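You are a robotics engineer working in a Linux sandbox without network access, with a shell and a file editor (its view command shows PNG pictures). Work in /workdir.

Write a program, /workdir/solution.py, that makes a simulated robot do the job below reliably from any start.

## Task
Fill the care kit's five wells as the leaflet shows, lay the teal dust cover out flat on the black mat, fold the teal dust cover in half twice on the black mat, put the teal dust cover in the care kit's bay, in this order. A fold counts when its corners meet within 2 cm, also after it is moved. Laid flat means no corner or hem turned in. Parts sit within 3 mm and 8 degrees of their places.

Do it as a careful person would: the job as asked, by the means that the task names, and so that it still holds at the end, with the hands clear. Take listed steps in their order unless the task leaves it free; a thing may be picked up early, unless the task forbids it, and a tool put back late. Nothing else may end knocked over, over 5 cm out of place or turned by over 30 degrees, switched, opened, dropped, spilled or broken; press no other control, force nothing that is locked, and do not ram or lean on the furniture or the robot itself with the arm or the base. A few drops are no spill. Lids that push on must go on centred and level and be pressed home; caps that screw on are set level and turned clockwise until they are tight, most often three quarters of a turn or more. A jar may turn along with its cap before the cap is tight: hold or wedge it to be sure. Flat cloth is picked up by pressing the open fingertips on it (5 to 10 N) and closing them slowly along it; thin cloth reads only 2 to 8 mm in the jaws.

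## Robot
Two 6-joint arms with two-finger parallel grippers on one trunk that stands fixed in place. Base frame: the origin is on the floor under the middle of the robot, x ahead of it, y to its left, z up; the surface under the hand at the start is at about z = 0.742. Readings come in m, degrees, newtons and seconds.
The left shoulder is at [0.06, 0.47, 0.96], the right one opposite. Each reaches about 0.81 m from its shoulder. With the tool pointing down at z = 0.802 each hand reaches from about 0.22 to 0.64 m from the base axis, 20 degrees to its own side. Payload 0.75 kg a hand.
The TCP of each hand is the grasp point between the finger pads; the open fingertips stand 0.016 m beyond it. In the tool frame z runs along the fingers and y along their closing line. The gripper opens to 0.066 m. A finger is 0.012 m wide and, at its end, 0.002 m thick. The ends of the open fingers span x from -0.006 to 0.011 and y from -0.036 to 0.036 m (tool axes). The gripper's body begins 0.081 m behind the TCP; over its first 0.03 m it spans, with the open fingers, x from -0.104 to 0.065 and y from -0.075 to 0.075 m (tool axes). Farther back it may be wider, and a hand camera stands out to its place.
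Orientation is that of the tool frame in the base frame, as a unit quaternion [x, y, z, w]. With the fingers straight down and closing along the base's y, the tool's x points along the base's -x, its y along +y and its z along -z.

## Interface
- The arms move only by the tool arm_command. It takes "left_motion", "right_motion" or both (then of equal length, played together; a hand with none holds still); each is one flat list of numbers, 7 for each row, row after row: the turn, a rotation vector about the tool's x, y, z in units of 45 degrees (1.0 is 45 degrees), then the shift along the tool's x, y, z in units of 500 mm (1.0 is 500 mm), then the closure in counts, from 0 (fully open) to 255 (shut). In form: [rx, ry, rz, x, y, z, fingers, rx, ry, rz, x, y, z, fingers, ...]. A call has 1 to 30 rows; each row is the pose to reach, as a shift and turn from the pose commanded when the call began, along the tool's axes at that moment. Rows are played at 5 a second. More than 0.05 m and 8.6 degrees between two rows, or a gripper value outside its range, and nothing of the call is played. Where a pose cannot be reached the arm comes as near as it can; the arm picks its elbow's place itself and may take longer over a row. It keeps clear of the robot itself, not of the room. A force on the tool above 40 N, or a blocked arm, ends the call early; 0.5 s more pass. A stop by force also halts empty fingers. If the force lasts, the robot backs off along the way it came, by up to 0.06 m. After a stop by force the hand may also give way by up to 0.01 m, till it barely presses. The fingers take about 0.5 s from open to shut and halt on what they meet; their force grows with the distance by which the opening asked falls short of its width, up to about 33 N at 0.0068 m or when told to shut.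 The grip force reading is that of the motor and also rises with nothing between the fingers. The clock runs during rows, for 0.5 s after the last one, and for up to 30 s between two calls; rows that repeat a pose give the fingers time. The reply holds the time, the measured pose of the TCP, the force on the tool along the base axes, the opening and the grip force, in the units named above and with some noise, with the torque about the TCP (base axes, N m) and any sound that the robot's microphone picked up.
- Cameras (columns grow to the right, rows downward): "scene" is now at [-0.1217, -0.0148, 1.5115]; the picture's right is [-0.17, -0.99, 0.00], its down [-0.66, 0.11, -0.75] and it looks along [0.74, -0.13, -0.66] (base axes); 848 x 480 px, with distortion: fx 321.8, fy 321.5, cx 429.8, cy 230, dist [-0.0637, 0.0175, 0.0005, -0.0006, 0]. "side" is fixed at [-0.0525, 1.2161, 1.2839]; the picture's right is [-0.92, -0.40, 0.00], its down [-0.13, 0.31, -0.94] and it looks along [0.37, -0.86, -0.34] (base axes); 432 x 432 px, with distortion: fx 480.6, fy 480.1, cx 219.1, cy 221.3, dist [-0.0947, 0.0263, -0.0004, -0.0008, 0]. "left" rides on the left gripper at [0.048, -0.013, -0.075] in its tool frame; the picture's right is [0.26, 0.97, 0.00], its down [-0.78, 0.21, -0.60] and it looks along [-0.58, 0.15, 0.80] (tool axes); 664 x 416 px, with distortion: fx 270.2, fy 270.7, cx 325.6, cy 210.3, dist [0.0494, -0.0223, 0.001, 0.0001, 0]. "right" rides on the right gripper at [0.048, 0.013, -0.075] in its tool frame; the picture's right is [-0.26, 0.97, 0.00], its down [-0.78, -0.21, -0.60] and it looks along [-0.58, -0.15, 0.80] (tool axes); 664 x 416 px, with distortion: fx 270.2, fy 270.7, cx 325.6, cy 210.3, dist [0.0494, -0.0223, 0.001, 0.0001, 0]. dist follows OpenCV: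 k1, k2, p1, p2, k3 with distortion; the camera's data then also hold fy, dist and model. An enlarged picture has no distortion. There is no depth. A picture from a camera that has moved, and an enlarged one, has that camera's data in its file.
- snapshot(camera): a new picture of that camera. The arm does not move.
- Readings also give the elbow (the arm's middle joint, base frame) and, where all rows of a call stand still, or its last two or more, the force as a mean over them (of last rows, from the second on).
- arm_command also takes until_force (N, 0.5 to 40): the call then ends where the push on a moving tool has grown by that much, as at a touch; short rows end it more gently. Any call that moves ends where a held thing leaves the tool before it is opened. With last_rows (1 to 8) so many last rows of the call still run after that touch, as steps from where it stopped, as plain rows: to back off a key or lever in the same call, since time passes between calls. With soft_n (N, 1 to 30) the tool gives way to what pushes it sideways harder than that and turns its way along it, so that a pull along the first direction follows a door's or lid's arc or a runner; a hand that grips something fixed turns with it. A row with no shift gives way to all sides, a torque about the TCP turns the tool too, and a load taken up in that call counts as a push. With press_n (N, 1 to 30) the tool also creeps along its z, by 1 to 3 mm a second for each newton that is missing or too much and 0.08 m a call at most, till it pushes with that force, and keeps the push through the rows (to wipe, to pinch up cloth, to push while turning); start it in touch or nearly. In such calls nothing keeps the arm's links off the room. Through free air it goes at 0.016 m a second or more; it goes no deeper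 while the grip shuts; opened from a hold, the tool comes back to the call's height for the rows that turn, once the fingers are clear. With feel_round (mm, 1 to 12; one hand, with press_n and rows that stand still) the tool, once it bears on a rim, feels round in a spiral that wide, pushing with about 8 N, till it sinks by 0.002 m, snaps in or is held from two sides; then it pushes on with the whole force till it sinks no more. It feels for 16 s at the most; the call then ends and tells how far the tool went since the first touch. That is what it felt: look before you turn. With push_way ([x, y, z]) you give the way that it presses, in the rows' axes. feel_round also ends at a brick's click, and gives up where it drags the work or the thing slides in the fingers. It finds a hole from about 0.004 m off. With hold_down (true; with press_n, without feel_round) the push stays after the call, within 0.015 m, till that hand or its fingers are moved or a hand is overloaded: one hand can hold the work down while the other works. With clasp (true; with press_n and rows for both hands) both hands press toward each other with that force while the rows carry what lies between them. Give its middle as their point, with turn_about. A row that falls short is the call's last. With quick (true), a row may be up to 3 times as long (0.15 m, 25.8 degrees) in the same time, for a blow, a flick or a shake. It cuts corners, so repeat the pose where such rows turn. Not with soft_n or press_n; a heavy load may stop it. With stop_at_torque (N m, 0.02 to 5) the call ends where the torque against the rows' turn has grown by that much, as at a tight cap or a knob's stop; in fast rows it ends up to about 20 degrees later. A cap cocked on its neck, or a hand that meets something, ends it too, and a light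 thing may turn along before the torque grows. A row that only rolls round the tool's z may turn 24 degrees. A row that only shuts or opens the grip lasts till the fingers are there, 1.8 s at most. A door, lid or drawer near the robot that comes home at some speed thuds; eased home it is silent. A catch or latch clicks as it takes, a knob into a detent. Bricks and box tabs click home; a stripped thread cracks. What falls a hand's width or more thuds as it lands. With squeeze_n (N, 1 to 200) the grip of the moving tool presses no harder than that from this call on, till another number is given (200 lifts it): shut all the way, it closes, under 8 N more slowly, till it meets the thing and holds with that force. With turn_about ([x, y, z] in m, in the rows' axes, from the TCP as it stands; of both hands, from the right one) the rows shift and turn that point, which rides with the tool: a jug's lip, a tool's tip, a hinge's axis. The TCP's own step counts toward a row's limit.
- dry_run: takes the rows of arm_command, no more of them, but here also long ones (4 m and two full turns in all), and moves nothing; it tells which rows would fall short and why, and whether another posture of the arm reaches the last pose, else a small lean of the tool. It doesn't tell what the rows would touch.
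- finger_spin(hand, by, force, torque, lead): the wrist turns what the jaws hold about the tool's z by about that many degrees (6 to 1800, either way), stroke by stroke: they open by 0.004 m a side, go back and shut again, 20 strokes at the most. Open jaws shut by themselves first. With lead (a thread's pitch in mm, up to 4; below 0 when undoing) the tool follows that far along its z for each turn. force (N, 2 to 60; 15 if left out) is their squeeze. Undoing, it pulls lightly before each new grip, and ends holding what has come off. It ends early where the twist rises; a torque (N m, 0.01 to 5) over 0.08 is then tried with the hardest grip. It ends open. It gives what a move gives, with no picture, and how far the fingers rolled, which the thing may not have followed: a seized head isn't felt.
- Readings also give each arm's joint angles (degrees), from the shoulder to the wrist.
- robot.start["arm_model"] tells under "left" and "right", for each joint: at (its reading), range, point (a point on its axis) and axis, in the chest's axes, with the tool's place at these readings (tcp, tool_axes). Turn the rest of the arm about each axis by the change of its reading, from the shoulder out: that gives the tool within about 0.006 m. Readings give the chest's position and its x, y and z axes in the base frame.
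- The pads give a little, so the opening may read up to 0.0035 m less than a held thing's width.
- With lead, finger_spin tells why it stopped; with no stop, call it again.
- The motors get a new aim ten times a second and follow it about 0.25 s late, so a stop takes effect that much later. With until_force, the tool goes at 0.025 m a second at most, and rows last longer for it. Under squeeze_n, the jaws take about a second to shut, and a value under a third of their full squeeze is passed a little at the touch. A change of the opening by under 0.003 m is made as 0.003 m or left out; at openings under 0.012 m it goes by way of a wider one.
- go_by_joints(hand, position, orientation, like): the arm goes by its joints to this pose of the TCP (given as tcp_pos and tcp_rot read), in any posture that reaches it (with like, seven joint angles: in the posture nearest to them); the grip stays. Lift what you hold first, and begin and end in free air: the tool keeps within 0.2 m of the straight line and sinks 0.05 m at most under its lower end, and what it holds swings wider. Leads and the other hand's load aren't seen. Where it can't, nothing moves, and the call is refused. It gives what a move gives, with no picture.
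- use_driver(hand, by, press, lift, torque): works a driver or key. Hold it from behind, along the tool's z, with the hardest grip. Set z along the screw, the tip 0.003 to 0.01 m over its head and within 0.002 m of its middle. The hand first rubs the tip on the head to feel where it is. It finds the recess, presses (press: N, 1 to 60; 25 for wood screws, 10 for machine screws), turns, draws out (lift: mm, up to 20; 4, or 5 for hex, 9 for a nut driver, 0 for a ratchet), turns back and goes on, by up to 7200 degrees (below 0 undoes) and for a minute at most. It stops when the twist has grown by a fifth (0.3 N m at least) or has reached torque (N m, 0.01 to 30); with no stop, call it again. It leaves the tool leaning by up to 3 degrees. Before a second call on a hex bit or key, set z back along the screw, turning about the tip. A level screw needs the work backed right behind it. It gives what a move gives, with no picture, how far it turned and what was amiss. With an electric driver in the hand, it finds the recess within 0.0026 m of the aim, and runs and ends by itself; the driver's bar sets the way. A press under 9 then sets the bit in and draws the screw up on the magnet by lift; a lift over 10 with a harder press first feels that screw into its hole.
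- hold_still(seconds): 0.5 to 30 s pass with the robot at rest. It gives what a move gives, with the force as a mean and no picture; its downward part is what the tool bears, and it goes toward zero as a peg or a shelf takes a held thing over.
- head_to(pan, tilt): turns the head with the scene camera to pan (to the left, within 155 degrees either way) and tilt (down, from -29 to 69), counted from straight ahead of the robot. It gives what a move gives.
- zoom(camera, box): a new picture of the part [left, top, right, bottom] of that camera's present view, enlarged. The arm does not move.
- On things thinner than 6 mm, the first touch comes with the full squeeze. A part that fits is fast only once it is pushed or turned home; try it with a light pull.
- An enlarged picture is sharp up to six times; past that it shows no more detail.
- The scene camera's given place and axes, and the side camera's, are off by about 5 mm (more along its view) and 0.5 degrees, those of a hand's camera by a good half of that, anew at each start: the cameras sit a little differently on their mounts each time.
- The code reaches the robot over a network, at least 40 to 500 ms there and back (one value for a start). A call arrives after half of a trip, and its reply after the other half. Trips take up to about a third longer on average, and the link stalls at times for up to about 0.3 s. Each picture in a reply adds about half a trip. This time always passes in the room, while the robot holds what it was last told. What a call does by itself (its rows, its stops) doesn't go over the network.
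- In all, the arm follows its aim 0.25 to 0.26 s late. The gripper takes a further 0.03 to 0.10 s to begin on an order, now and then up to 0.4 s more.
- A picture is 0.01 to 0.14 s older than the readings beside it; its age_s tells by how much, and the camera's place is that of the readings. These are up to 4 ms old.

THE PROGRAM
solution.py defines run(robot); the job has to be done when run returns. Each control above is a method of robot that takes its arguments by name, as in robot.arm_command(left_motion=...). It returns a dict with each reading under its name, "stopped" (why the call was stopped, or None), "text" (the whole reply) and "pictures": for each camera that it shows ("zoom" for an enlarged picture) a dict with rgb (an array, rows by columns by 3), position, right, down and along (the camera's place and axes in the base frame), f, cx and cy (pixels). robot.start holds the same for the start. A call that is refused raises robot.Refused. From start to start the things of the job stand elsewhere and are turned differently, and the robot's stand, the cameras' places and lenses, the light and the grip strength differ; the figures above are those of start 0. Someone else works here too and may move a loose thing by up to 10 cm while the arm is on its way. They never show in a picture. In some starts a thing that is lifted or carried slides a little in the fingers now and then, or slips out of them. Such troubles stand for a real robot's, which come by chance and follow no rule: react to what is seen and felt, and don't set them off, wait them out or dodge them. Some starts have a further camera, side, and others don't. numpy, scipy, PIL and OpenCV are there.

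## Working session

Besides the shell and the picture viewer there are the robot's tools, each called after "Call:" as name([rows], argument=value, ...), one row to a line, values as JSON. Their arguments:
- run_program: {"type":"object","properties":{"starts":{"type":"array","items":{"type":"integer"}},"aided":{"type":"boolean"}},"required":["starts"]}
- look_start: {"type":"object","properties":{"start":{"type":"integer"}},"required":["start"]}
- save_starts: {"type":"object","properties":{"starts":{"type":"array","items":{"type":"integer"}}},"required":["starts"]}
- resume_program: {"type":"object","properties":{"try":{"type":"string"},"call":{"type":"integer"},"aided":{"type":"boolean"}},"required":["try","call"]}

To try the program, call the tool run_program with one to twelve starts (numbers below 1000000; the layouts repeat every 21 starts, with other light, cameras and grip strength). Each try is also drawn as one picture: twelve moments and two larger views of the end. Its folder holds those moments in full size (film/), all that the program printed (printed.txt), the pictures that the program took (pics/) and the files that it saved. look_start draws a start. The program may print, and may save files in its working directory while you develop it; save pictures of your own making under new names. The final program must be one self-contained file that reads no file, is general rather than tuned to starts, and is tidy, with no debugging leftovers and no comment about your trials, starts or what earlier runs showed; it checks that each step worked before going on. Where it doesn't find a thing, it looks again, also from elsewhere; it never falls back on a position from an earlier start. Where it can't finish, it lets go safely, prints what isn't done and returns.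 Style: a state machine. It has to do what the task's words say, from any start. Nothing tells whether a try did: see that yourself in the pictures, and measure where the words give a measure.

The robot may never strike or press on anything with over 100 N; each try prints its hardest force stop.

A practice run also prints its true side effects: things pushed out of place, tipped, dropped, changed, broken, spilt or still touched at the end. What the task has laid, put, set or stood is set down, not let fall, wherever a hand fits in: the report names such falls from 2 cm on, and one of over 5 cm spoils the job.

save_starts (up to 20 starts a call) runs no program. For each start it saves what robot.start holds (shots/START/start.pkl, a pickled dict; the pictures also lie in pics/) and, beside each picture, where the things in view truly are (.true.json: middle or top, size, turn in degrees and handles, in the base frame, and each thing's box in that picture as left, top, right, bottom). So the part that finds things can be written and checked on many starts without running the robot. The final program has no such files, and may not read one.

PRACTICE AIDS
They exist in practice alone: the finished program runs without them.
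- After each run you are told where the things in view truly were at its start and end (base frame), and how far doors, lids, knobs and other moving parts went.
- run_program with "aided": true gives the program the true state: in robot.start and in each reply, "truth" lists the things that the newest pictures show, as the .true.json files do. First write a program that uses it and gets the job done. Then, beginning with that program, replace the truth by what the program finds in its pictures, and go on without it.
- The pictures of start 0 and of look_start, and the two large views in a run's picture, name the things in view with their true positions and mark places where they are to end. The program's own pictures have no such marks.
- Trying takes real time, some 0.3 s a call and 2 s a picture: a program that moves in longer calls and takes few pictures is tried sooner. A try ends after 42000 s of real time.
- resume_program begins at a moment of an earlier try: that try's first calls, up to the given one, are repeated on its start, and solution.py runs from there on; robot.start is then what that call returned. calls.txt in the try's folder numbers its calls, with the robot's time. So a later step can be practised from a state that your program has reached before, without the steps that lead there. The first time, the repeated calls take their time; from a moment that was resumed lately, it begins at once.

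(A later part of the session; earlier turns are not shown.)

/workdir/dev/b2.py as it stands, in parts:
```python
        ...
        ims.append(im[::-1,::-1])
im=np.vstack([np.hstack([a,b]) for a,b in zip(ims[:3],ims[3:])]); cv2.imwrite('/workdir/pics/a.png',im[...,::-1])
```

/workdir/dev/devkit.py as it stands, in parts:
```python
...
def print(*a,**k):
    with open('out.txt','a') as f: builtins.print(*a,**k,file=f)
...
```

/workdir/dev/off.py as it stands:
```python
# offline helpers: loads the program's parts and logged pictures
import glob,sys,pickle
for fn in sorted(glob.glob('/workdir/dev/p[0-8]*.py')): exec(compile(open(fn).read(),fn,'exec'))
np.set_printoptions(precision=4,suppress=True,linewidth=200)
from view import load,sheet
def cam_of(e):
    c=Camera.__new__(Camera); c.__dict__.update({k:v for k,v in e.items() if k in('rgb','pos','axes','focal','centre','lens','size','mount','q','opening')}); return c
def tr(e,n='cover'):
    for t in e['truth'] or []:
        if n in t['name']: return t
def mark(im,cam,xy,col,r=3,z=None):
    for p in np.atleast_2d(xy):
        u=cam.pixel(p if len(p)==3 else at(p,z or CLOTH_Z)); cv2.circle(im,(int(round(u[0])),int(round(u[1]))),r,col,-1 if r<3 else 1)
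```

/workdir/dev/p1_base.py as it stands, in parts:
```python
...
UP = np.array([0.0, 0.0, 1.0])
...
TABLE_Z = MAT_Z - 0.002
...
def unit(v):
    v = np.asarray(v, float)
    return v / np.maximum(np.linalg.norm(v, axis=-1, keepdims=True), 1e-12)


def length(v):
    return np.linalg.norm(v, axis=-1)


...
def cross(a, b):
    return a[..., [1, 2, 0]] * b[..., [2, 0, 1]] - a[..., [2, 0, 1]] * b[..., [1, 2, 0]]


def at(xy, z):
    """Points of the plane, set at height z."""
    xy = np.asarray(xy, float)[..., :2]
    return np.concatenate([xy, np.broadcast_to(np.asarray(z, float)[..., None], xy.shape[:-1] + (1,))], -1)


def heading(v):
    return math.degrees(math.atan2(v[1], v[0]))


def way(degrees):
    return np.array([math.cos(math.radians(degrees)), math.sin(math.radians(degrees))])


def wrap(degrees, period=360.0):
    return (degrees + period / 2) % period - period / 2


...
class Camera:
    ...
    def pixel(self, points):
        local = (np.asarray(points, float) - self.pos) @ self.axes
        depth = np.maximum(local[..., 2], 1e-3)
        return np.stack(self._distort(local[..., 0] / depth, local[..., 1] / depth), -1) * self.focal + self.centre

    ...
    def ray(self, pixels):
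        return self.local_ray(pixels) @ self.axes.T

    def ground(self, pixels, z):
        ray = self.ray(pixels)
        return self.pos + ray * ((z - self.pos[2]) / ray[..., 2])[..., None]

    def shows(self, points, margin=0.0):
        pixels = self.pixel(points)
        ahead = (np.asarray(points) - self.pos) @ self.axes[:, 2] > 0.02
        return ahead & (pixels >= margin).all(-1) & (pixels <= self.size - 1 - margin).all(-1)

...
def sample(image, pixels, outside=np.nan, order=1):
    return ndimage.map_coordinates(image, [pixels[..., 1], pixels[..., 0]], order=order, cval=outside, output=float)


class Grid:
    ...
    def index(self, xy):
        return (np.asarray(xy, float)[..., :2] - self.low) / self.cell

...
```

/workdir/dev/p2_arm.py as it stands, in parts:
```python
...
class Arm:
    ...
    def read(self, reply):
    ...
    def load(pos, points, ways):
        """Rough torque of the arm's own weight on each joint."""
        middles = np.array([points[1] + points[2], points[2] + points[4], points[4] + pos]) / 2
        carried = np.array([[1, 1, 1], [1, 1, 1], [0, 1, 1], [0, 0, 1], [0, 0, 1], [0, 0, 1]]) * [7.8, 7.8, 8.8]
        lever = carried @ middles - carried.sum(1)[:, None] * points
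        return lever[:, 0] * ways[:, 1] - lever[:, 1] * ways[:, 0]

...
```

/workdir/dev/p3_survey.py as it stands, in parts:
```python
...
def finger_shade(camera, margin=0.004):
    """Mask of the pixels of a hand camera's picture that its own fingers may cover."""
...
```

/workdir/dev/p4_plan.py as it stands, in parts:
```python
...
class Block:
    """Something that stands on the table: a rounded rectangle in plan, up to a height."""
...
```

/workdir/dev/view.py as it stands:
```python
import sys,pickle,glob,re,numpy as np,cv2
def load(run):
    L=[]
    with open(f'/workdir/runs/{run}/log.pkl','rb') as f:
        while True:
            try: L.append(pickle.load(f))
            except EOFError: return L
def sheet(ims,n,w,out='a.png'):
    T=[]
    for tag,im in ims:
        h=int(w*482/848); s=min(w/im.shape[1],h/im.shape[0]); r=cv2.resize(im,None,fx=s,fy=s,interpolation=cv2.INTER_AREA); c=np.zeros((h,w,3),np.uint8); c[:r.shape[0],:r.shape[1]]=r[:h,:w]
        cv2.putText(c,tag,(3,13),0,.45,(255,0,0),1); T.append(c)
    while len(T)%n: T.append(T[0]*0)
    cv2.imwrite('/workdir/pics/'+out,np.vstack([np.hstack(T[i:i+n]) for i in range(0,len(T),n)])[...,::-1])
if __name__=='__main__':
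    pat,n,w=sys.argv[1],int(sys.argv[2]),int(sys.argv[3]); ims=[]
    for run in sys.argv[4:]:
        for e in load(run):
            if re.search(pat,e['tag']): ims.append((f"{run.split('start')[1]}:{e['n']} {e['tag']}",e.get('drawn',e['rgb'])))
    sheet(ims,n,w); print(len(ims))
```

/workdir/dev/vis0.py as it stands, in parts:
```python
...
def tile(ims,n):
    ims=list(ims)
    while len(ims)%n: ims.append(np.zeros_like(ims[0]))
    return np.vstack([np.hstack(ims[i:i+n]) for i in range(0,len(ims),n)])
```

```bash
cd /workdir/dev; cat > p5_items.py <<'E'

# ---------------------------------------------------------------- seeing the containers and the kit

# hue: middle and half width of its colour; rings: (height, radius) of the coloured part; grip: height of the fingertips
Item = collections.namedtuple("Item", "name hue saturation radius height rings grip")
Place = collections.namedtuple("Place", "foot axis")

ITEMS = (  # in the leaflet's order, which is that of the wells from left to right
    Item("grease tub", (133, 24), 0.36, 0.0245, 0.048, ((0.001, 0.0235), (0.035, 0.0245), (0.047, 0.0243)), 0.033),
    Item("oil bottle", (27.5, 6.5), 0.55, 0.0165, 0.098, ((0.001, 0.0163), (0.058, 0.0165), (0.066, 0.009)), 0.04),
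    Item("tap tube", (225, 12), 0.3, 0.0105, 0.088, ((0.001, 0.0098), (0.066, 0.0105), (0.087, 0.0103)), 0.052),
    Item("grease gun", (3, 14), 0.45, 0.0135, 0.098, ((0.001, 0.0133), (0.066, 0.0135)), 0.044),
    Item("fuse vial", (279, 30), 0.22, 0.008, 0.056, ((0.001, 0.0073), (0.042, 0.008), (0.055, 0.0078)), 0.034))

WELLS = np.array([0.0865, 0.0352, -0.0078, -0.0486, -0.0903])  # along the insert, from its middle
WELL_RADII = np.array([0.0248, 0.017, 0.011, 0.014, 0.0085])
WELL_Z = TABLE_Z + 0.025
FLOOR_Z = TABLE_Z + 0.004
RIM_Z = TABLE_Z + 0.034
COMPASS = np.array([way(angle) for angle in range(0, 360, 12)])


def colour_mask(camera, hue, saturation):
    hsv = cv2.cvtColor(cv2.GaussianBlur(camera.rgb.astype(np.float32) / 255, (0, 0), 0.8), cv2.COLOR_RGB2HSV)
    mask = (abs(wrap(hsv[..., 0] - hue[0])) < hue[1]) & (hsv[..., 1] > saturation) & (hsv[..., 2] > 0.18)
    return cv2.morphologyEx(mask.astype(np.uint8), cv2.MORPH_OPEN, np.ones((3, 3), np.uint8))


def patches(camera, item):
    """The outlines, in pixels, of all patches of the item's colour."""
    contours = cv2.findContours(colour_mask(camera, item.hue, item.saturation), cv2.RETR_EXTERNAL, cv2.CHAIN_APPROX_NONE)[0]
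    return [contour[:, 0].astype(float) for contour in contours if len(contour) > 10]


def ring_points(item, place):
    across = unit(cross(place.axis, np.array([0.36, 0.48, 0.8]) if abs(place.axis[2]) < 0.3 else np.array([1.0, 0, 0])))
    circle = COMPASS @ [across, cross(place.axis, across)]
    return np.vstack([place.foot + height * place.axis + radius * circle for height, radius in item.rings])


class Sighting:
    """How far patches of colour extend in each direction of a picture."""

    def __init__(self, camera, pixels):
        rays = camera.ray(pixels)
        ahead = unit(rays.mean(0))
        right = unit(cross(camera.axes[:, 1], ahead))
        self.pos, self.axes = camera.pos, np.array([right, cross(ahead, right), ahead]).T
        self.extent = self.extent_of(rays) + 0.5 / camera.focal[0]

    def extent_of(self, rays):
        local = rays @ self.axes
        return ((local[:, :2] / np.maximum(local[:, 2:], 1e-3)) @ COMPASS.T).max(0)

    def excess(self, item, place):
        """By how many metres the patches reach beyond the item's outline; below zero where it may be hidden."""
        rays = ring_points(item, place) - self.pos
        return (self.extent - self.extent_of(rays)) * length(rays.mean(0))


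def fit_place(item, sightings, place_at, spread):
    """The place, among those that place_at makes of small numbers, that fits best: (place, share that fits)."""
    def excess(x):
        return np.concatenate([sighting.excess(item, place_at(x * spread)) for sighting in sightings])

    def weighted(x):
        miss = excess(x) / scale
        return np.r_[np.sign(miss) * np.sqrt(np.where(miss < 0, np.log1p(miss ** 2), 2 * np.hypot(1, miss) - 2)),
                     x * 0.0007 / scale]

    x = np.zeros(len(spread))
    for scale in (0.004, 0.0007):
        x = least_squares(weighted, x, diff_step=1e-3, max_nfev=15, ftol=1e-3).x
    miss = excess(x)
    return place_at(x * spread), float(np.mean(abs(miss) < 0.0015) - np.mean(miss > 0.003))


def lying(item, middle, turn, base):
    axis = at(way(turn), 0.0)
    return Place(at(middle, base + item.radius) - axis * item.height / 2, axis)


def middle_of(item, place):
    return place.foot + place.axis * item.height / 2


def find_item(camera, item, base_at, allowed):
    """The item, standing or lying where it is allowed to be: (place, share of its outline that fits) or None."""
    found, top = [], item.rings[-1][0]
    outlines = [outline for outline in patches(camera, item) if camera.ray(outline)[:, 2].max() < -0.15]
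    spots = [camera.ground(outline.mean(0), TABLE_Z + top / 2) for outline in outlines]
    groups = {tuple(k for k, other in enumerate(spots) if length(other - spot) < reach)
              for spot in spots if allowed(spot, 0.04) for reach in (0.001, 0.05, 0.085)}
    for group in groups:
        pixels = np.vstack([outlines[k] for k in group])
        sighting, centre = Sighting(camera, pixels), (pixels.min(0) + pixels.max(0)) / 2
        base = base_at(camera.ground(centre, TABLE_Z + top / 2))
        spot = camera.ground(centre, base + top / 2)[:2]
        fits = [fit_place(item, [sighting], lambda x: Place(at(spot + x, base), UP), np.full(2, 0.02))]
        if fits[0][1] < 0.85:
            flat = camera.ground(pixels, base + item.radius)[:, :2]
            turn = heading(np.linalg.eigh(np.cov(flat.T))[1][:, 1])
            for start in turn + np.arange(0, 360, 90 if top < 2.5 * item.radius else 180):
                spot = (flat.min(0) + flat.max(0)) / 2 + way(start) * (item.height - top) / 2
                fits.append(fit_place(item, [sighting], lambda x: lying(item, spot + x[:2], start + x[2], base),
                                      np.array([0.02, 0.02, 40])))
        found += [(place, share) for place, share in fits if allowed(middle_of(item, place), 0.0)]
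    best = max(found, key=lambda fit: fit[1] + 0.15 * fit[0].axis[2], default=None)
    return best if best and best[1] > 0.3 else None


def sight_near(camera, item, place, margin):
    """The patches of the item's colour that reach into its outline at this place, widened by the margin; or None."""
    points = ring_points(item, place)
    hull = cv2.convexHull(camera.pixel(points).astype(np.float32))
    slack = margin * camera.focal[0] / length(points.mean(0) - camera.pos)
    near = [outline for outline in patches(camera, item)
            if cv2.pointPolygonTest(hull, tuple(outline.mean(0).tolist()), True) > -slack]
    return Sighting(camera, np.vstack(near)) if near else None


class Kit:
    """The case, placed by the middle and the turn of the yellow insert at its near end."""

    def __init__(self, centre, turn):
        self.centre, self.turn = np.array(centre, float), turn
        self.axes = np.array([way(turn), way(turn + 90)])

    def place(self, local):
        return self.centre + np.asarray(local, float) @ self.axes

    def well(self, number):
        return self.place([0.0, WELLS[number]])

    @property
    def bay(self):
        return self.place([0.183, 0.0])

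    @property
    def block(self):
        return Block(self.place([0.15, 0.0]), RIM_Z, half=(0.188, 0.12), turn=self.turn)

    def mouths(self, numbers):
        """Points on the edges of these wells, and the outward way at each."""
        outward = np.tile(COMPASS, (len(numbers), 1))
        points = np.vstack([self.well(k) + WELL_RADII[k] * COMPASS for k in numbers])
        return at(points, WELL_Z), at(outward, 0.0)


def find_kit(camera, allowed):
    """The kit, roughly, from the outline of its yellow insert; or None."""
    for outline in cv2.findContours(colour_mask(camera, (48, 13), 0.55), cv2.RETR_EXTERNAL, cv2.CHAIN_APPROX_NONE)[0]:
        points = camera.ground(outline[:, 0], WELL_Z)[:, :2].astype(np.float32)
        centre, size, turn = cv2.minAreaRect(points)
        if allowed(np.array(centre), 0.0) and abs(max(size) - 0.229) < 0.015 and abs(min(size) - 0.065) < 0.012:
            return Kit(centre, wrap(turn + 90 * (size[0] > size[1]), 180))
    return None


def fit_kit(camera, kit, numbers):
    """The kit's place from the edges of these empty wells: (kit, share of the last well's edge that fits)."""
    light = cv2.GaussianBlur(camera.rgb.astype(np.float32), (0, 0), 0.6)
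    yellow = light[..., :2].min(2) - light[..., 2]

    def misfit(x):
        points, outward = Kit(kit.centre + x[:2], kit.turn + x[2]).mouths(numbers)
        return np.r_[((edges - points[shown]) * outward[shown]).sum(1), x[2] * 0.001]

    x = np.zeros(3)
    for reach in (0.006, 0.003):
        points, outward = Kit(kit.centre + x[:2], kit.turn + x[2]).mouths(numbers)
        steps = np.arange(-reach, reach + 0.0001, 0.0002)
        profiles = np.nan_to_num(sample(yellow, camera.pixel(points[:, None] + steps[:, None] * outward[:, None])))
        profiles /= max(np.percentile(profiles, 90), 40)
        rises = (profiles[:, :-1] < 0.66) & (profiles[:, 1:] >= 0.66)
        shown = rises.any(1) & camera.shows(points, 3)
        if shown.sum() < 12:
            return kit, 0.0
        crossing = np.where(rises, abs(steps[:-1]), 1).argmin(1)
        edges = (points + (steps[crossing, None] + 0.0001) * outward)[shown]
        x = least_squares(misfit, x, loss="cauchy", f_scale=reach / 8, x_scale=[0.001, 0.001, 1]).x
    fits = np.zeros(len(points), bool)
    fits[shown] = abs(misfit(x)[:-1]) < 0.001
    return Kit(kit.centre + x[:2], kit.turn + x[2]), float(fits[-len(COMPASS):].mean())
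E
cat > b4.py <<'E'
from off import *
import off,time
KEY=dict(zip(('tub','bottle','tube','gun','vial'),range(5)))
runs={s:load('025_start%d'%s) for s in (0,1,2,3,5,6,9,12)}
for n,k in KEY.items():
    item=ITEMS[k]; data=[]
    for s,L in runs.items():
        p=np.array([t['centre'] for t in L[0]['truth'] if t['name'].endswith(n)][0]); S=[]
        for e in L:
            if e['tag'] in('items','zoom'+n) or e['tag'].startswith('hand'):
                c=cam_of(e); pl=Place(at(p,TABLE_Z),UP); P=ring_points(item,pl)
                if not c.shows(P,4).all(): continue
                if hasattr(c,'mount') and finger_shade(c)[tuple(c.pixel(P).astype(int).T[::-1])].any(): continue
                g=sight_near(c,item,pl,.006)
                if g: S.append((e['tag'],g))
        data.append((s,p,S))
    R0=np.array(item.rings)
    def res(x):
        it=item._replace(rings=R0+x[:R0.size].reshape(-1,2)); out=[]
        for i,(s,p,S) in enumerate(data):
            pl=Place(at(p[:2]+x[R0.size+2*i:R0.size+2*i+2],TABLE_Z),UP); out+=[g.excess(it,pl) for _,g in S]
        return np.r_[np.concatenate(out),.1*x[:R0.size]]
    x=least_squares(res,np.zeros(R0.size+2*len(data)),loss='soft_l1',f_scale=.002,x_scale=.001).x
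    r=least_squares(res,x,loss='cauchy',f_scale=.0004,x_scale=.001); x=r.x
    it=item._replace(rings=R0+x[:R0.size].reshape(-1,2)); print(n,it.rings.round(4).tolist(),'med %.2f p90 %.2f'%tuple(np.percentile(abs(r.fun),[50,90])*1e3))
    for i,(s,p,S) in enumerate(data):
        q=p[:2]+x[R0.size+2*i:R0.size+2*i+2]; o=[]
        for tag,g in S:
            pl,sh=fit_place(it,[g],lambda x:Place(at(q+x,TABLE_Z),UP),np.full(2,.02)); o.append('%s %s %.1f'%(tag[:1]+('*' if tag=='hand'+n else ''),((pl.foot[:2]-q)*1e3).round(1),sh))
        print('  ',s,((q-p[:2])*1e3).round(1),*o,sep=' | ')
E
time python3 b4.py
```

```text
tub [[-0.0137, 0.0113], [0.0398, 0.0244], [0.0468, 0.0244]] med 0.36 p90 5.41
   | 0 | [-0.7  5.5] | i [-0.2  0. ] 0.7 | z [-1.4 -1.5] 0.5 | h* [0.2 0.1] 1.0
   | 1 | [2.9 5.2] | i [ 0.2 -0.5] 0.5 | z [-0.5 -0.3] 0.4 | h* [-0.2 -0.7] 1.0
   | 2 | [-6.4  1.3] | i [-0.1 -0. ] 0.6 | z [-3. -1.] 0.2 | h* [-0.   0.5] 0.8
   | 3 | [-0.1  0.4] | i [-0.1  0.1] 0.6 | z [-0.6 -0.7] 0.5 | h* [ 0.4 -0.2] 1.0
   | 5 | [-0.6  3.1] | i [-0.3 -0.2] 0.7 | z [-1.3 -1.1] 0.5 | h* [0.1 0.1] 1.0 | h [0.1 0.3] 0.8
   | 6 | [ -4.1 -10.3] | i [-0.2  0. ] 0.8 | z [-0.5 -0.4] 0.5 | h* [-0.3  0.4] 1.0
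   | 9 | [-6.3 -3.3] | i [ 0.4 -0. ] 0.8 | z [-0.2 -0.8] 0.5 | h* [-0.5  0.2] 1.0 | h [4.3 1.1] 0.8
   | 12 | [ 0.7 -4.5] | i [0.1 0. ] 0.6 | z [-0.7 -0.7] 0.9 | h* [ 0.1 -0.2] 1.0 | h [0.2 0.4] 0.8 | h [-1.3  0.5] 0.6
bottle [[-0.0004, 0.0158], [0.0557, 0.0168], [0.0654, 0.0043]] med 0.26 p90 1.27
   | 0 | [-1.   5.6] | i [0.1 0.2] 0.9 | z [-0.1 -0.2] 1.0 | h* [0.  0.1] 0.5
   | 1 | [2.2 4. ] | i [0.5 0.5] 0.9 | z [ 0.1 -0.1] 1.0 | h* [-0.  -0.1] 0.8 | h [-0.7  0.4] 0.9
   | 2 | [-7.1  1.3] | i [-0.   0.1] 1.0 | z [-0.2 -0.2] 1.0 | h* [ 0.2 -0. ] 0.7
   | 3 | [0.1 0.2] | i [0.  0.3] 0.9 | z [-0.2 -0.2] 1.0 | h* [ 0.2 -0.3] 1.0
   | 5 | [-0.3  2.4] | i [0.3 0.1] 0.9 | h [-0.5  0.2] 1.0 | z [-0.1 -0.1] 1.0 | h* [ 0.2 -0.3] 0.9
   | 6 | [-3.5 -9.1] | i [0.2 0.2] 0.9 | z [-0.2 -0.1] 1.0 | h* [ 0.1 -0.1] 0.7
   | 9 | [-5.3 -2.8] | i [0.6 0.1] 0.9 | h [-0.6  0.2] 0.9 | z [ 0.3 -0.2] 1.0 | h* [-0.3  0.4] 0.8
   | 12 | [-0.  -3.1] | i [0.  0.2] 0.9 | z [ 0.  -0.2] 1.0 | h* [-0.   0.2] 0.9
tube [[-0.0009, 0.0092], [0.0866, 0.0104], [0.0906, 0.0064]] med 0.27 p90 1.56
   | 0 | [-0.7  6.5] | i [0.4 0.5] 1.0 | h [0.3 0.2] 1.0 | z [-0.3 -0.2] 1.0 | h* [ 0.4 -0.1] 1.0
   | 1 | [2.1 3.5] | i [0.5 0.5] 1.0 | z [-0.1 -0.3] 1.0 | h* [-0.8 -0.1] 0.6
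   | 2 | [-6.2  1.4] | i [0.4 0.3] 1.0 | z [-0.3 -0.2] 1.0 | h* [ 0. -0.] 1.0
   | 3 | [-0.2 -0. ] | i [0.6 0.8] 1.0 | z [-0.2  0.1] 0.7 | h* [ 0.1 -0.3] 0.6
   | 5 | [0.2 2.7] | i [0.3 0. ] 1.0 | z [-0.6 -0.9] 0.7 | h* [0.  0.2] 0.9
   | 6 | [-3.6 -9.3] | i [0.8 0.3] 1.0 | z [ 0.1 -0.3] 1.0 | h* [-0.1  0. ] 0.6 | h [-0.8  0.5] 1.0
   | 9 | [-5.5 -3.2] | i [0.3 0.2] 1.0 | z [-0.3 -0.5] 1.0 | h* [0.1 0.2] 0.6
   | 12 | [ 2.  -2.3] | i [0.3 0.3] 1.0 | z [-0.1 -0.2] 1.0 | h* [0.  0.1] 0.8
gun [[0.0001, 0.0128], [0.0613, 0.0138]] med 0.47 p90 3.31
   | 0 | [-1.1  7.2] | i [-0.  -0.1] 0.8 | h [0.3 0.4] 0.5 | z [-0.1 -0.2] 0.9 | h* [-0.1 -0.1] 0.7
   | 1 | [2.4 3.1] | i [0.8 0.4] 0.7 | z [ 0.3 -0. ] 1.0 | h* [-0.2  0.2] 0.7
   | 2 | [-7.6  2.4] | i [ 0.1 -0.1] 0.7 | h [-0.1  0.3] 0.9 | z [ 0.  -0.1] 1.0 | h* [ 0.1 -0. ] 0.7
   | 3 | [ 0.1 -0.1] | i [0.4 0.5] 0.7 | h [ 0.7 -0.4] 0.9 | z [0.3 0.2] 0.9 | h* [-0.1  0.1] 0.8
   | 5 | [0.  3.3] | i [ 0.2 -0.1] 0.8 | h [0.1 0. ] 0.9 | z [ 0.1 -0.2] 0.9 | h* [0.  0.5] 0.8 | h [-0.1 -0.1] 0.9
   | 6 | [ -2.9 -10. ] | i [0.3 0.1] 0.7 | h [ 0.1 -0. ] 0.9 | z [ 0.2 -0.2] 0.8 | h* [-1.   0.3] 0.4
   | 9 | [-5.4 -3.4] | i [-0.  -0.2] 0.8 | z [-0.1 -0.3] 1.0 | h* [0.  0.4] 0.8
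   | 12 | [ 0.3 -5.1] | i [ 0.1 -0.1] 0.8 | h [ 1.  -0.4] 1.0 | z [ 0.2 -0.3] 0.9 | h* [-0.3  0.1] 0.9
vial [[0.0012, 0.0065], [0.0552, 0.0078], [0.0553, 0.0077]] med 0.35 p90 3.47
   | 0 | [-1.6  5.8] | i [-0.2  0. ] 1.0 | h [0.6 0. ] 1.0 | z [-1.  -0.9] 1.0 | h* [0.2 0.1] 1.0
   | 1 | [1.7 4.4] | i [0.6 0.1] 1.0 | h [-0.2  0.1] 1.0 | h [-0.1 -0.3] 0.8 | h [0.4 1.1] 0.9 | z [3.3 0.7] 0.4 | h* [-0.2 -0. ] 0.6
   | 2 | [-6.5  2.3] | i [-0.1  0.3] 1.0 | h [ 0.7 -0.6] 1.0 | z [-1.1 -0.3] 1.0 | h* [ 0.1 -0. ] 1.0
   | 3 | [-0.6  0.2] | i [0.5 0.6] 0.9 | h [0.6 0.3] 0.5 | h [-0.4  0.1] 0.6 | z [-0.3 -0.4] 1.0 | h* [-0.  -0.2] 0.6
   | 5 | [-0.3  2.2] | i [0.1 0.2] 1.0 | h [ 0.3 -0.6] 1.0 | z [-0.5 -0.5] 1.0 | h* [-0.2  0.1] 0.6
   | 6 | [-4.5 -8.9] | i [0.2 0. ] 1.0 | z [-0.5 -0.7] 1.0 | h* [-0.8  0.6] 0.6
   | 9 | [-5.6 -2.9] | i [-0.  -0.1] 1.0 | h [1.1 0. ] 1.0 | z [-0.7 -1. ] 1.0 | h* [-0.1  0.5] 0.6
   | 12 | [ 0.5 -3.4] | i [ 0.5 -0. ] 1.0 | h [-0.5  0.3] 1.0 | z [-0.7 -0.5] 1.0 | h* [0.2 0.1] 0.6
real	0m15.113s
user	0m25.568s
sys	0m0.642s
```

```bash
cd /workdir/dev; cat > b5.py <<'E'
from off import *
KEY=dict(zip(('tub','bottle','tube','gun','vial'),range(5))); ims=[]
OFF={0:[-1,6],2:[-6.8,1.6],6:[-3.6,-9.4],3:[0,0]}
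for s in (0,3):
  L=load('025_start%d'%s)
  for kind in('zoom','hand'):
    for n,k in KEY.items():
        e=[e for e in L if e['tag']==kind+n][0]; c=cam_of(e); it=ITEMS[k]
        p=np.array([t['centre'] for t in L[0]['truth'] if t['name'].endswith(n)][0])[:2]+np.array(OFF[s])/1e3
        P=c.pixel(ring_points(it,Place(at(p,TABLE_Z),UP))); m=(P.min(0)+P.max(0))/2; r=(P.max(0)-P.min(0)).max()*.65; z=190/r
        M=np.array([[z,0,190-z*m[0]],[0,z,190-z*m[1]]]); im=cv2.warpAffine(c.rgb,M,(380,380),flags=cv2.INTER_CUBIC)
        for o in patches(c,it): cv2.polylines(im,[((o-m)*z+190).astype(np.int32)],True,(255,255,0),1)
        for u in (P-m)*z+190: cv2.circle(im,tuple(u.astype(int).tolist()),1,(0,0,0),-1)
        ims.append(im)
cv2.imwrite('/workdir/pics/a.png',np.vstack([np.hstack(ims[i:i+5]) for i in range(0,20,5)])[...,::-1])
E
python3 b5.py
```

```text
(no output)
```

View /workdir/pics/a.png

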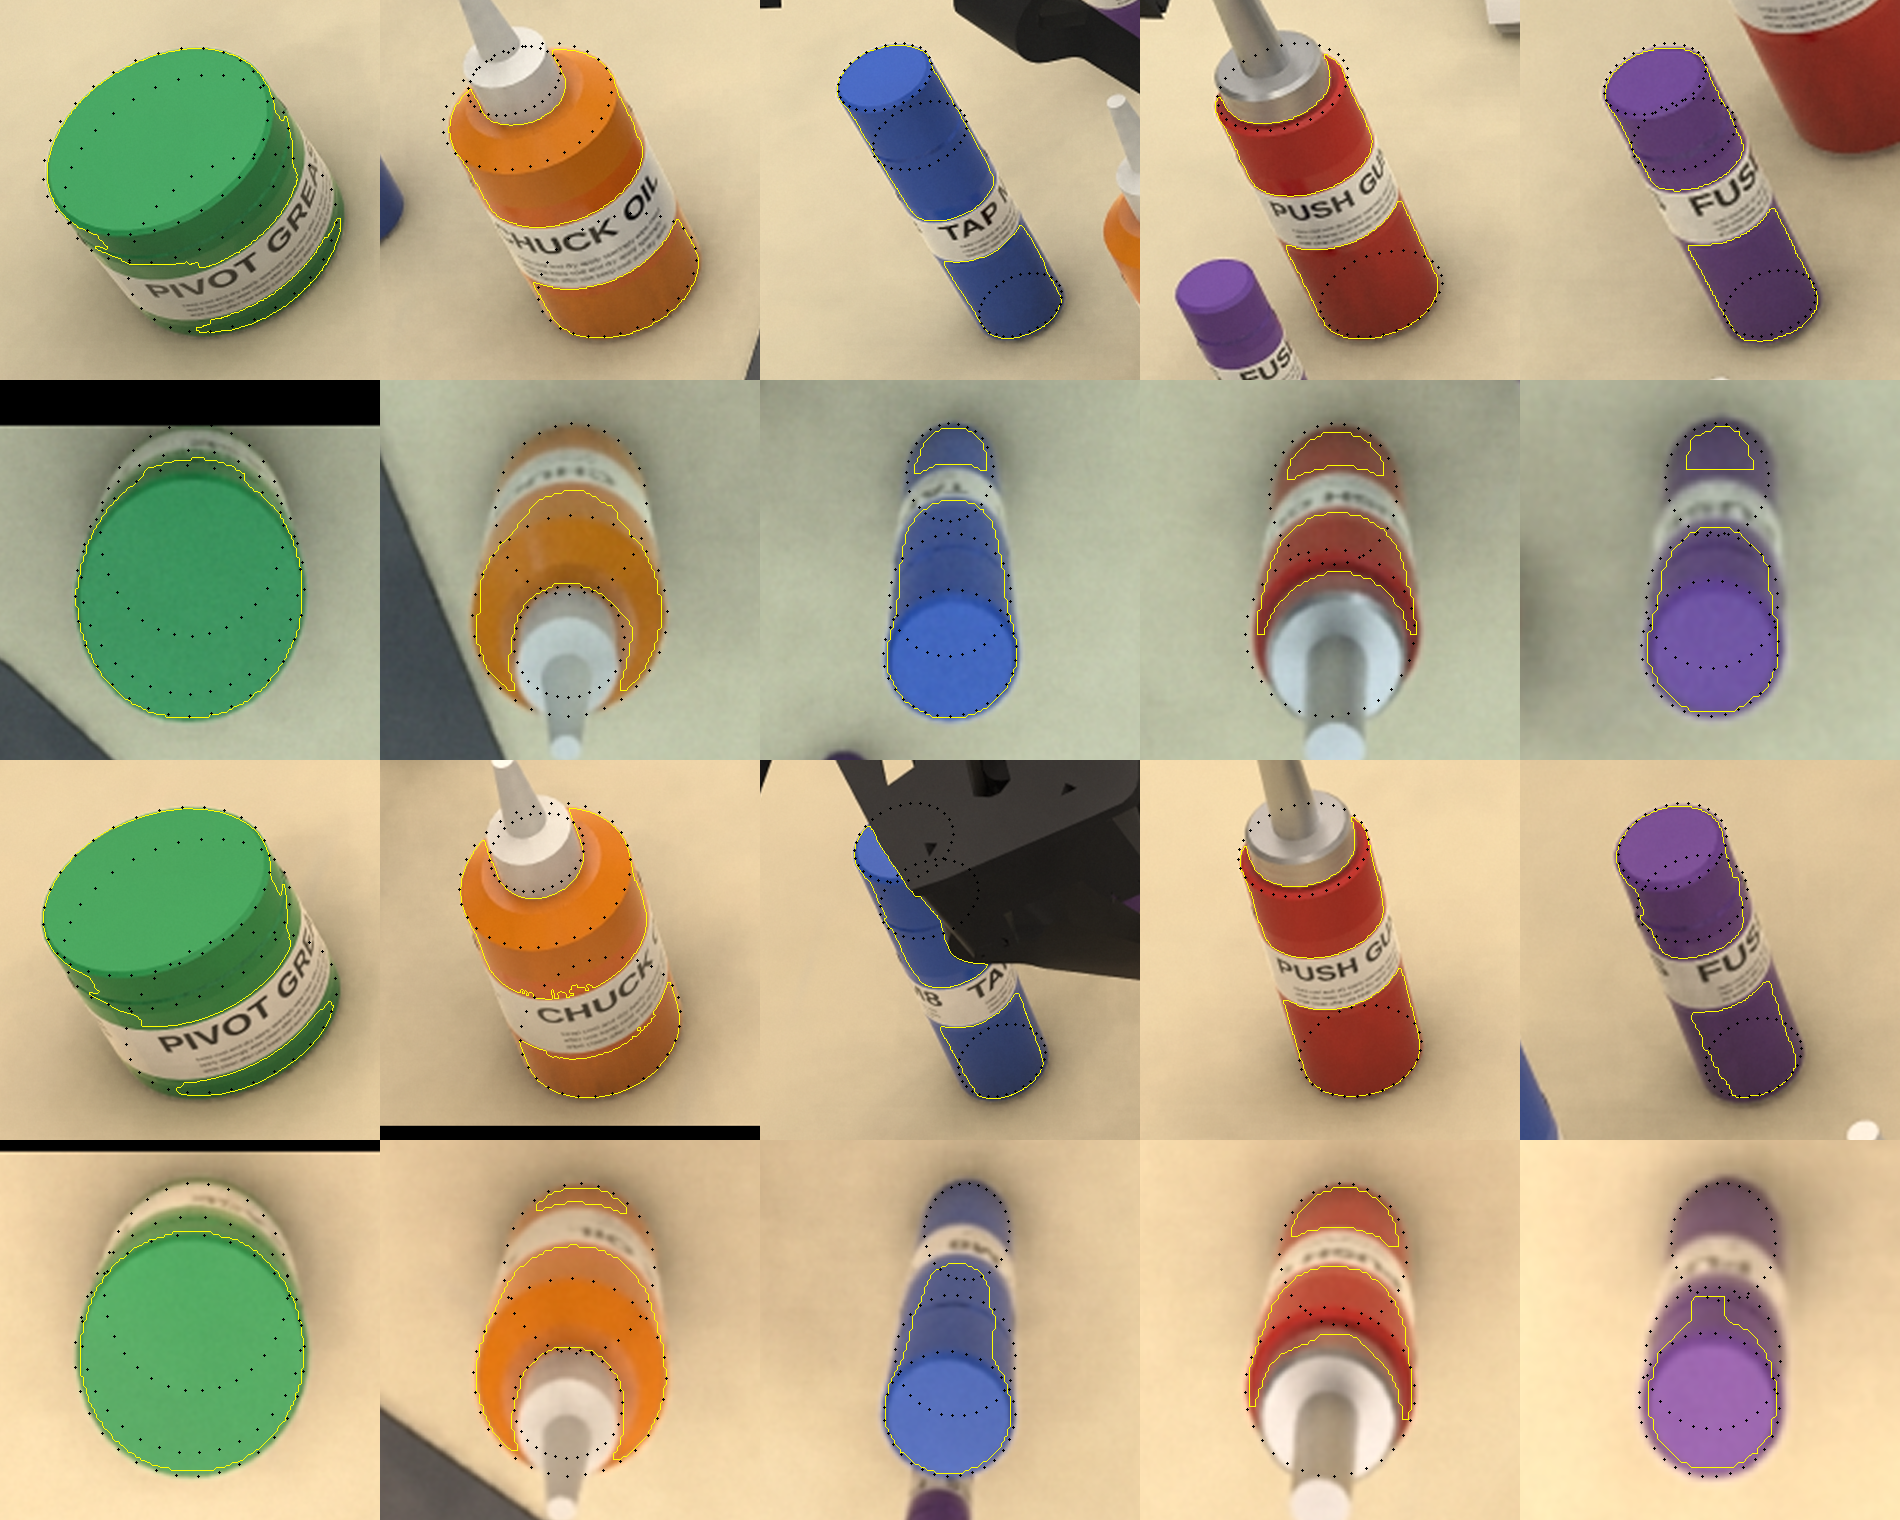

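```bash
cd /workdir/dev; python3 - <<'E'
import re
s=open('p5_items.py').read()
a=s.index('ITEMS = ('); b=s.index('WELLS = ')
s=s[:a]+'''ITEMS = (  # in the leaflet's order, which is that of the wells from left to right
    Item("grease tub", (124, 33), 0.28, 0.0245, 0.048, ((0.001, 0.0232), (0.036, 0.0245), (0.047, 0.0244)), 0.033),
    Item("oil bottle", (26.5, 7), 0.47, 0.0165, 0.098, ((0.001, 0.016), (0.0555, 0.0166), (0.063, 0.009)), 0.04),
    Item("tap tube", (229, 16), 0.24, 0.0105, 0.088, ((0.0, 0.0094), (0.066, 0.0105), (0.0875, 0.0104)), 0.052),
    Item("grease gun", (3, 15), 0.42, 0.0135, 0.098, ((0.001, 0.013), (0.0613, 0.0137)), 0.044),
    Item("fuse vial", (292, 40), 0.17, 0.008, 0.056, ((0.001, 0.0068), (0.042, 0.008), (0.0555, 0.0079)), 0.034))

'''+s[b:]
s=s.replace("& (hsv[..., 2] > 0.18)","& (hsv[..., 1] * hsv[..., 2] > 0.07)")
open('p5_items.py','w').write(s)
E
python3 b4.py | cut -c1-200; python3 b5.py
cat > b6.py <<'E'
from off import *
KEY=dict(zip(('tub','bottle','tube','gun','vial'),range(5)))
runs={s:load('025_start%d'%s) for s in (0,1,2,3,5,6,9,12)}
for n,k in KEY.items():
    it=ITEMS[k]; P=[]
    for s,L in runs.items():
        e=[e for e in L if e['tag']=='zoom'+n][0]; c=cam_of(e); f=find_item(c,it,lambda p:TABLE_Z,lambda p,m:True)
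        if not f: print(n,s,None); continue
        pl=f[0]; h=np.arange(0,it.height,.001); to=unit(at(c.pos-pl.foot,0))
        m=sample(colour_mask(c,it.hue,it.saturation),c.pixel(pl.foot+np.outer(h,UP)+to*(it.radius-.0005)),0,0); P.append(m)
    print(n,''.join('%d'%min(9,v*10) for v in np.mean(P,0)))
import off
for s,L in runs.items():
    b=tr(L[0],'bay')['top']; K=[]
    for e in L:
        if e['tag']=='kit': k0=find_kit(cam_of(e),lambda p,m:True); K.append(fit_kit(cam_of(e),k0,[0,1,2,3,4]))
        if e['tag'].startswith('wells'): K.append(fit_kit(cam_of(e),K[0][0],[0,1,2,3,4]))
    print(s,'rough',((k0.centre-K[0][0].centre)*1e3).round(1),round(k0.turn,1),'head',(K[0][0].centre-b[:2]).round(4),round(K[0][0].turn,1),K[0][1],[(((k.well(i)-K[0][0].well(i))*1e3).round(1).tolist(),round(k.turn-K[0][0].turn,1)) for i,(k,sh) in enumerate(K[1:])])
E
python3 b6.py
```

```text
tub [[-0.0056, 0.0193], [0.0372, 0.0249], [0.0471, 0.0248]] med 0.34 p90 2.23
   | 0 | [-0.7  5.4] | i [-0.5 -0.2] 0.9 | z [-0.9 -0.9] 0.7 | h* [ 0.4 -0. ] 1.0
   | 1 | [3.1 5. ] | i [0.3 0.1] 0.7 | z [-0.5 -0.3] 0.7 | h* [ 0.2 -1. ] 1.0
   | 2 | [-6.6  1. ] | i [0.3 0.3] 0.9 | z [-1.2 -0.3] 0.8 | h* [ 0.  -0.4] 1.0
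   | 3 | [-0.1  0.5] | i [0.7 0.4] 0.9 | z [-0.7 -0.8] 0.8 | h* [ 0.3 -0.1] 0.8
   | 5 | [-0.5  3. ] | i [ 0.4 -0. ] 0.8 | z [-0.7 -0.8] 0.8 | h* [0.1 0. ] 0.9 | h [0.1 0.4] 0.7
   | 6 | [ -4.2 -10.3] | i [0.1 0.1] 0.8 | z [-0.5 -0.4] 0.7 | h* [ 0.1 -0.1] 0.9
   | 9 | [-6.2 -3.2] | i [ 0.3 -0.1] 0.8 | z [-0.5 -0.9] 0.7 | h* [-0.3  0.1] 1.0 | h [1.4 0.6] 1.0
   | 12 | [ 0.7 -4.3] | i [0.4 0.2] 0.8 | z [-0.6 -0.3] 0.9 | h* [ 0.1 -0.2] 0.8 | h [0.3 0.2] 0.7 | h [-0.3  0.3] 0.8
bottle [[-0.0001, 0.0164], [0.0559, 0.017], [0.0624, 0.0088]] med 0.23 p90 0.93
   | 0 | [-1.   5.6] | i [0.  0.3] 0.9 | z [-0.  -0.2] 1.0 | h* [0.2 0. ] 0.7
   | 1 | [2.1 4.1] | i [0.3 0.3] 0.9 | z [ 0.2 -0.1] 1.0 | h* [-0.1 -0. ] 0.9 | h [-0.8  0.1] 0.9
   | 2 | [-7.1  1.3] | i [-0.1  0. ] 1.0 | z [-0.1 -0.2] 1.0 | h* [0.1 0.3] 0.9
   | 3 | [0.  0.2] | i [-0.   0.2] 1.0 | z [-0.1 -0.1] 1.0 | h* [ 0.2 -0.2] 1.0
   | 5 | [-0.3  2.5] | i [0.4 0.2] 1.0 | h [-0.4  0.2] 1.0 | z [-0.  -0.1] 1.0 | h* [ 0.1 -0.3] 1.0
   | 6 | [-3.6 -9. ] | i [0.2 0.1] 1.0 | z [-0.1 -0.1] 1.0 | h* [-0.2  0. ] 0.9
   | 9 | [-5.1 -2.7] | i [0.4 0.1] 1.0 | h [-0.7  0.3] 1.0 | z [ 0.1 -0.3] 1.0 | h* [-0.5  0.4] 1.0 | h [ 1.2 -0.2] 0.8
   | 12 | [ 0.  -3.1] | i [-0.1  0.1] 1.0 | z [ 0.  -0.1] 1.0 | h* [-0.   0.2] 1.0
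tube [[-0.0004, 0.0095], [0.0866, 0.0105], [0.0877, 0.0097]] med 0.26 p90 1.01
   | 0 | [-0.8  6.5] | i [0.4 0.5] 1.0 | h [0.4 0.2] 1.0 | z [-0.3 -0.3] 1.0 | h* [ 0.5 -0. ] 1.0
   | 1 | [2.1 3.5] | i [0.5 0.4] 1.0 | z [-0.1 -0.3] 1.0 | h* [-0.6  0. ] 0.6
   | 2 | [-6.2  1.4] | i [0.6 0.4] 1.0 | z [-0.3 -0.2] 1.0 | h* [0. 0.] 1.0
   | 3 | [-0.2 -0. ] | i [0.6 0.7] 1.0 | z [-0.2  0.1] 0.7 | h* [ 0.3 -0.4] 0.6
   | 5 | [0.2 2.7] | i [0.4 0.2] 1.0 | z [-0.6 -1. ] 0.7 | h* [-0.1  0.1] 1.0
   | 6 | [-3.6 -9.3] | i [0.7 0.2] 1.0 | z [ 0.  -0.4] 1.0 | h* [0.  0.1] 0.9 | h [-0.7  0.5] 1.0
   | 9 | [-5.4 -3.1] | i [0.2 0.2] 1.0 | z [-0.5 -0.6] 1.0 | h* [0.2 0.2] 0.6
   | 12 | [ 1.9 -2.3] | i [0.3 0.2] 1.0 | z [-0.2 -0.3] 1.0 | h* [-0.   0.1] 1.0
gun [[0.0001, 0.013], [0.0617, 0.0139]] med 0.39 p90 3.19
   | 0 | [-1.2  7.3] | i [-0.1 -0. ] 0.7 | h [-0.8  0.5] 0.5 | z [ 0.  -0.3] 1.0 | h* [-0.  -0.1] 0.7
   | 1 | [2.5 3.2] | i [0.8 0.4] 0.7 | z [ 0.3 -0.1] 1.0 | h* [-0.3  0.1] 0.8
   | 2 | [-7.6  2.5] | i [ 0.  -0.2] 0.7 | h [-0.   0.3] 0.9 | z [-0.  -0.1] 1.0 | h* [ 0.1 -0. ] 0.7
   | 3 | [0.2 0. ] | i [0.4 0.4] 0.8 | h [ 0.5 -0.6] 0.9 | z [0.2 0. ] 1.0 | h* [-0.2 -0. ] 0.8
   | 5 | [0.  3.4] | i [ 0.1 -0.1] 0.8 | h [0. 0.] 0.9 | z [ 0.1 -0.3] 0.9 | h* [-0.   0.4] 0.8 | h [-0.2 -0.1] 0.9
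   | 6 | [-2.8 -9.9] | i [0.2 0. ] 0.7 | h [-0.   0.1] 0.9 | z [ 0.1 -0.2] 1.0 | h* [-1.1  0.2] 0.4
   | 9 | [-5.4 -3.4] | i [-0.  -0.1] 0.8 | z [-0.1 -0.2] 0.9 | h* [0.  0.3] 0.8
   | 12 | [ 0.3 -5.1] | i [0.3 0.2] 0.9 | h [ 0.6 -0.4] 1.0 | z [ 0.2 -0.3] 1.0 | h* [-0.2  0.1] 0.9
vial [[0.0011, 0.0067], [0.0542, 0.008], [0.0554, 0.008]] med 0.30 p90 1.22
   | 0 | [-1.5  5.8] | i [-0.3  0.1] 1.0 | h [ 0.9 -0.1] 1.0 | z [-1.1 -0.8] 1.0 | h* [0.1 0.1] 1.0
   | 1 | [1.4 4.3] | i [0.8 0.2] 1.0 | h [-0.1  0. ] 1.0 | h [-0.6  0.3] 0.8 | h [-0.6  0.2] 0.9 | z [3.9 0.9] 0.4 | h* [ 0.  -0.1] 1.0
   | 2 | [-6.5  2.1] | i [0.5 0.6] 1.0 | h [ 0.9 -1. ] 1.0 | z [-0.6 -0.1] 1.0 | h* [0.1 0.1] 1.0
   | 3 | [-0.4  0.3] | i [0.2 0.2] 1.0 | h [0.3 0.2] 1.0 | h [-0.2 -0.1] 0.6 | z [-0.8 -0.5] 1.0 | h* [ 0.1 -0.1] 0.8
   | 5 | [-0.3  2.3] | i [0.6 0.6] 1.0 | h [ 0.3 -0.3] 1.0 | z [-0.4 -0.4] 1.0 | h* [-0.1 -0. ] 1.0
   | 6 | [-4.6 -9. ] | i [0.6 0.3] 1.0 | z [-0.2 -0.5] 1.0 | h* [-0.8  0.7] 0.6
   | 9 | [-5.6 -2.8] | i [ 0.3 -0.2] 1.0 | h [1.1 0. ] 1.0 | z [-0.5 -1. ] 1.0 | h* [-0.2  0.3] 1.0
   | 12 | [ 0.3 -3.4] | i [0.2 0. ] 1.0 | h [-0.4  0.3] 1.0 | z [-0.6 -0.6] 1.0 | h* [0.1 0. ] 1.0
tub 019999999300000000000000000029999999999999999999
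bottle 09999999999999999990000000000000000000059999999999999999999999999999998652100000000000000000000000
tube 0399999999999999999999999999999910000000000000069999999999888888889999999998888888888888
gun 09999999999999999999999999999920000000000000001999999999999999999999810000000000000000000000000000
vial 00888899999988888888888887000000000000188888888888888888
0 rough [ 4.3 -1. ] 0.7 head [-0.1831  0.0042] 0.4 1.0 [([0.7, 0.4], np.float64(-0.1)), ([0.6, 0.3], np.float64(-0.0)), ([0.6, 0.1], np.float64(-0.1)), ([0.4, 0.2], np.float64(-0.1)), ([0.2, 0.3], np.float64(-0.2))]
1 rough [ 4.9 -1.5] 0.0 head [-0.1811  0.0024] 0.3 1.0 [([0.5, -0.3], np.float64(-0.2)), ([0.3, -0.3], np.float64(-0.2)), ([0.2, -0.4], np.float64(-0.2)), ([0.1, -0.3], np.float64(-0.2)), ([0.3, -0.2], np.float64(-0.2))]
2 rough [ 4.2 -3.5] 0.9 head [-0.1875  0.0003] 0.4 1.0 [([-0.3, 0.2], np.float64(-0.3)), ([-0.2, 0.4], np.float64(-0.1)), ([-0.1, 0.5], np.float64(-0.1)), ([-0.0, 0.0], np.float64(-0.2)), ([0.4, -0.1], np.float64(-0.1))]
3 rough [ 5.  -2.6] -0.0 head [-0.1866 -0.0006] 0.0 1.0 [([0.6, -0.3], np.float64(-0.3)), ([0.7, -0.4], np.float64(-0.1)), ([0.8, -0.4], np.float64(-0.2)), ([0.8, 0.1], np.float64(-0.2)), ([0.7, -0.1], np.float64(-0.1))]
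5 rough [ 4.7 -2.6] 0.2 head [-0.1836  0.0015] 0.2 1.0 [([1.0, -0.8], np.float64(-0.1)), ([1.2, -0.8], np.float64(-0.1)), ([1.3, -1.1], np.float64(-0.0)), ([1.6, -0.1], np.float64(-0.0)), ([1.7, -0.3], np.float64(-0.1))]
6 rough [ 4.5 -1.1] -0.0 head [-0.1948 -0.0102] -0.2 1.0 [([0.1, 0.0], np.float64(-0.2)), ([0.2, 0.0], np.float64(-0.1)), ([0.3, -0.4], np.float64(-0.2)), ([-0.1, 0.1], np.float64(-0.3)), ([0.0, -0.0], np.float64(-0.2))]
9 rough [ 4.3 -1. ] 0.5 head [-0.1901 -0.005 ] 0.2 1.0 [([1.0, 1.0], np.float64(-0.0)), ([1.0, 0.9], np.float64(-0.1)), ([0.9, 0.9], np.float64(-0.1)), ([0.4, -0.1], np.float64(-0.2)), ([0.4, -0.5], np.float64(-0.2))]
12 rough [ 3.9 -2.6] -0.1 head [-0.1918 -0.0035] -0.6 1.0 [([-0.8, -0.1], np.float64(-0.0)), ([-0.7, -0.1], np.float64(-0.1)), ([-0.1, -0.2], np.float64(0.0)), ([-0.5, 0.1], np.float64(-0.1)), ([-0.0, -0.4], np.float64(0.0))]
```

```bash
cd /workdir/dev; cat > b7.py <<'E'
from off import *
runs={s:load('025_start%d'%s) for s in (0,1,2,3,5,6,9,12)}
D=[]
for s,L in runs.items():
    for e in L:
        c=cam_of(e)
        if e['tag']=='kit': k=fit_kit(c,find_kit(c,lambda p,m:True),range(5))[0]; D.append((k,[]))
        if e['tag']=='kit' or e['tag'].startswith('wells'):
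            kk=fit_kit(c,k,range(5))[0]; P,O=kk.mouths(range(5)); l=cv2.GaussianBlur(c.rgb.astype(np.float32),(0,0),.6); y=l[...,:2].min(2)-l[...,2]
            st=np.arange(-.003,.0031,.0001); pr=np.nan_to_num(sample(y,c.pixel(P[:,None]+st[:,None]*O[:,None]))); pr/=np.percentile(pr,90)
            ri=(pr[:,:-1]<.66)&(pr[:,1:]>=.66); sh=ri.any(1)&c.shows(P,12); cr=np.where(ri,abs(st[:-1]),1).argmin(1)
            D[-1][1].append((e['tag'],c,c.pixel(P+(st[cr,None]+.00005)*O)[sh],(np.arange(150)//30)[sh]))
def res(x,split=False):
    out=[]
    for i,(k,V) in enumerate(D):
        for tag,c,px,w in V:
            j=12+6*i+3*(tag=='kit'); kk=Kit(k.centre+x[j:j+2],k.turn+x[j+2]*1e3)
            C=kk.place(np.c_[np.zeros(5),WELLS+x[:5]]); out.append(length(c.ground(px,WELL_Z+x[10])[:,:2]-C[w])-(WELL_RADII+x[5:10])[w]+x[11]*(tag=='kit'))
    return np.r_[np.concatenate(out),x[:5].sum()]
r=least_squares(res,np.zeros(12+6*len(D)),loss='cauchy',f_scale=.0004,x_scale=.001); x=r.x
print(WELLS+x[:5],WELL_RADII+x[5:10],WELL_Z+x[10],x[11],np.percentile(abs(r.fun),[50,90])*1e3); X=x[12:].reshape(-1,6); print(((X[:,:3]-X[:,3:])*1e3).round(2))
E
python3 b7.py
```

```text
[ 0.0874  0.0352 -0.0078 -0.0488 -0.091 ] [0.0252 0.0173 0.0114 0.0144 0.0088] 0.7639466449822772 0.0001168069399267443 [0.1593 0.4821]
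[[-0.04  0.71 -0.1 ]
 [-0.14  0.3  -0.08]
 [-0.48  1.04  0.08]
 [ 0.39  0.55 -0.11]
 [ 1.2   0.29  0.1 ]
 [-0.39  0.48 -0.11]
 [ 0.17  0.8  -0.21]
 [-0.82  0.73  0.07]]
```

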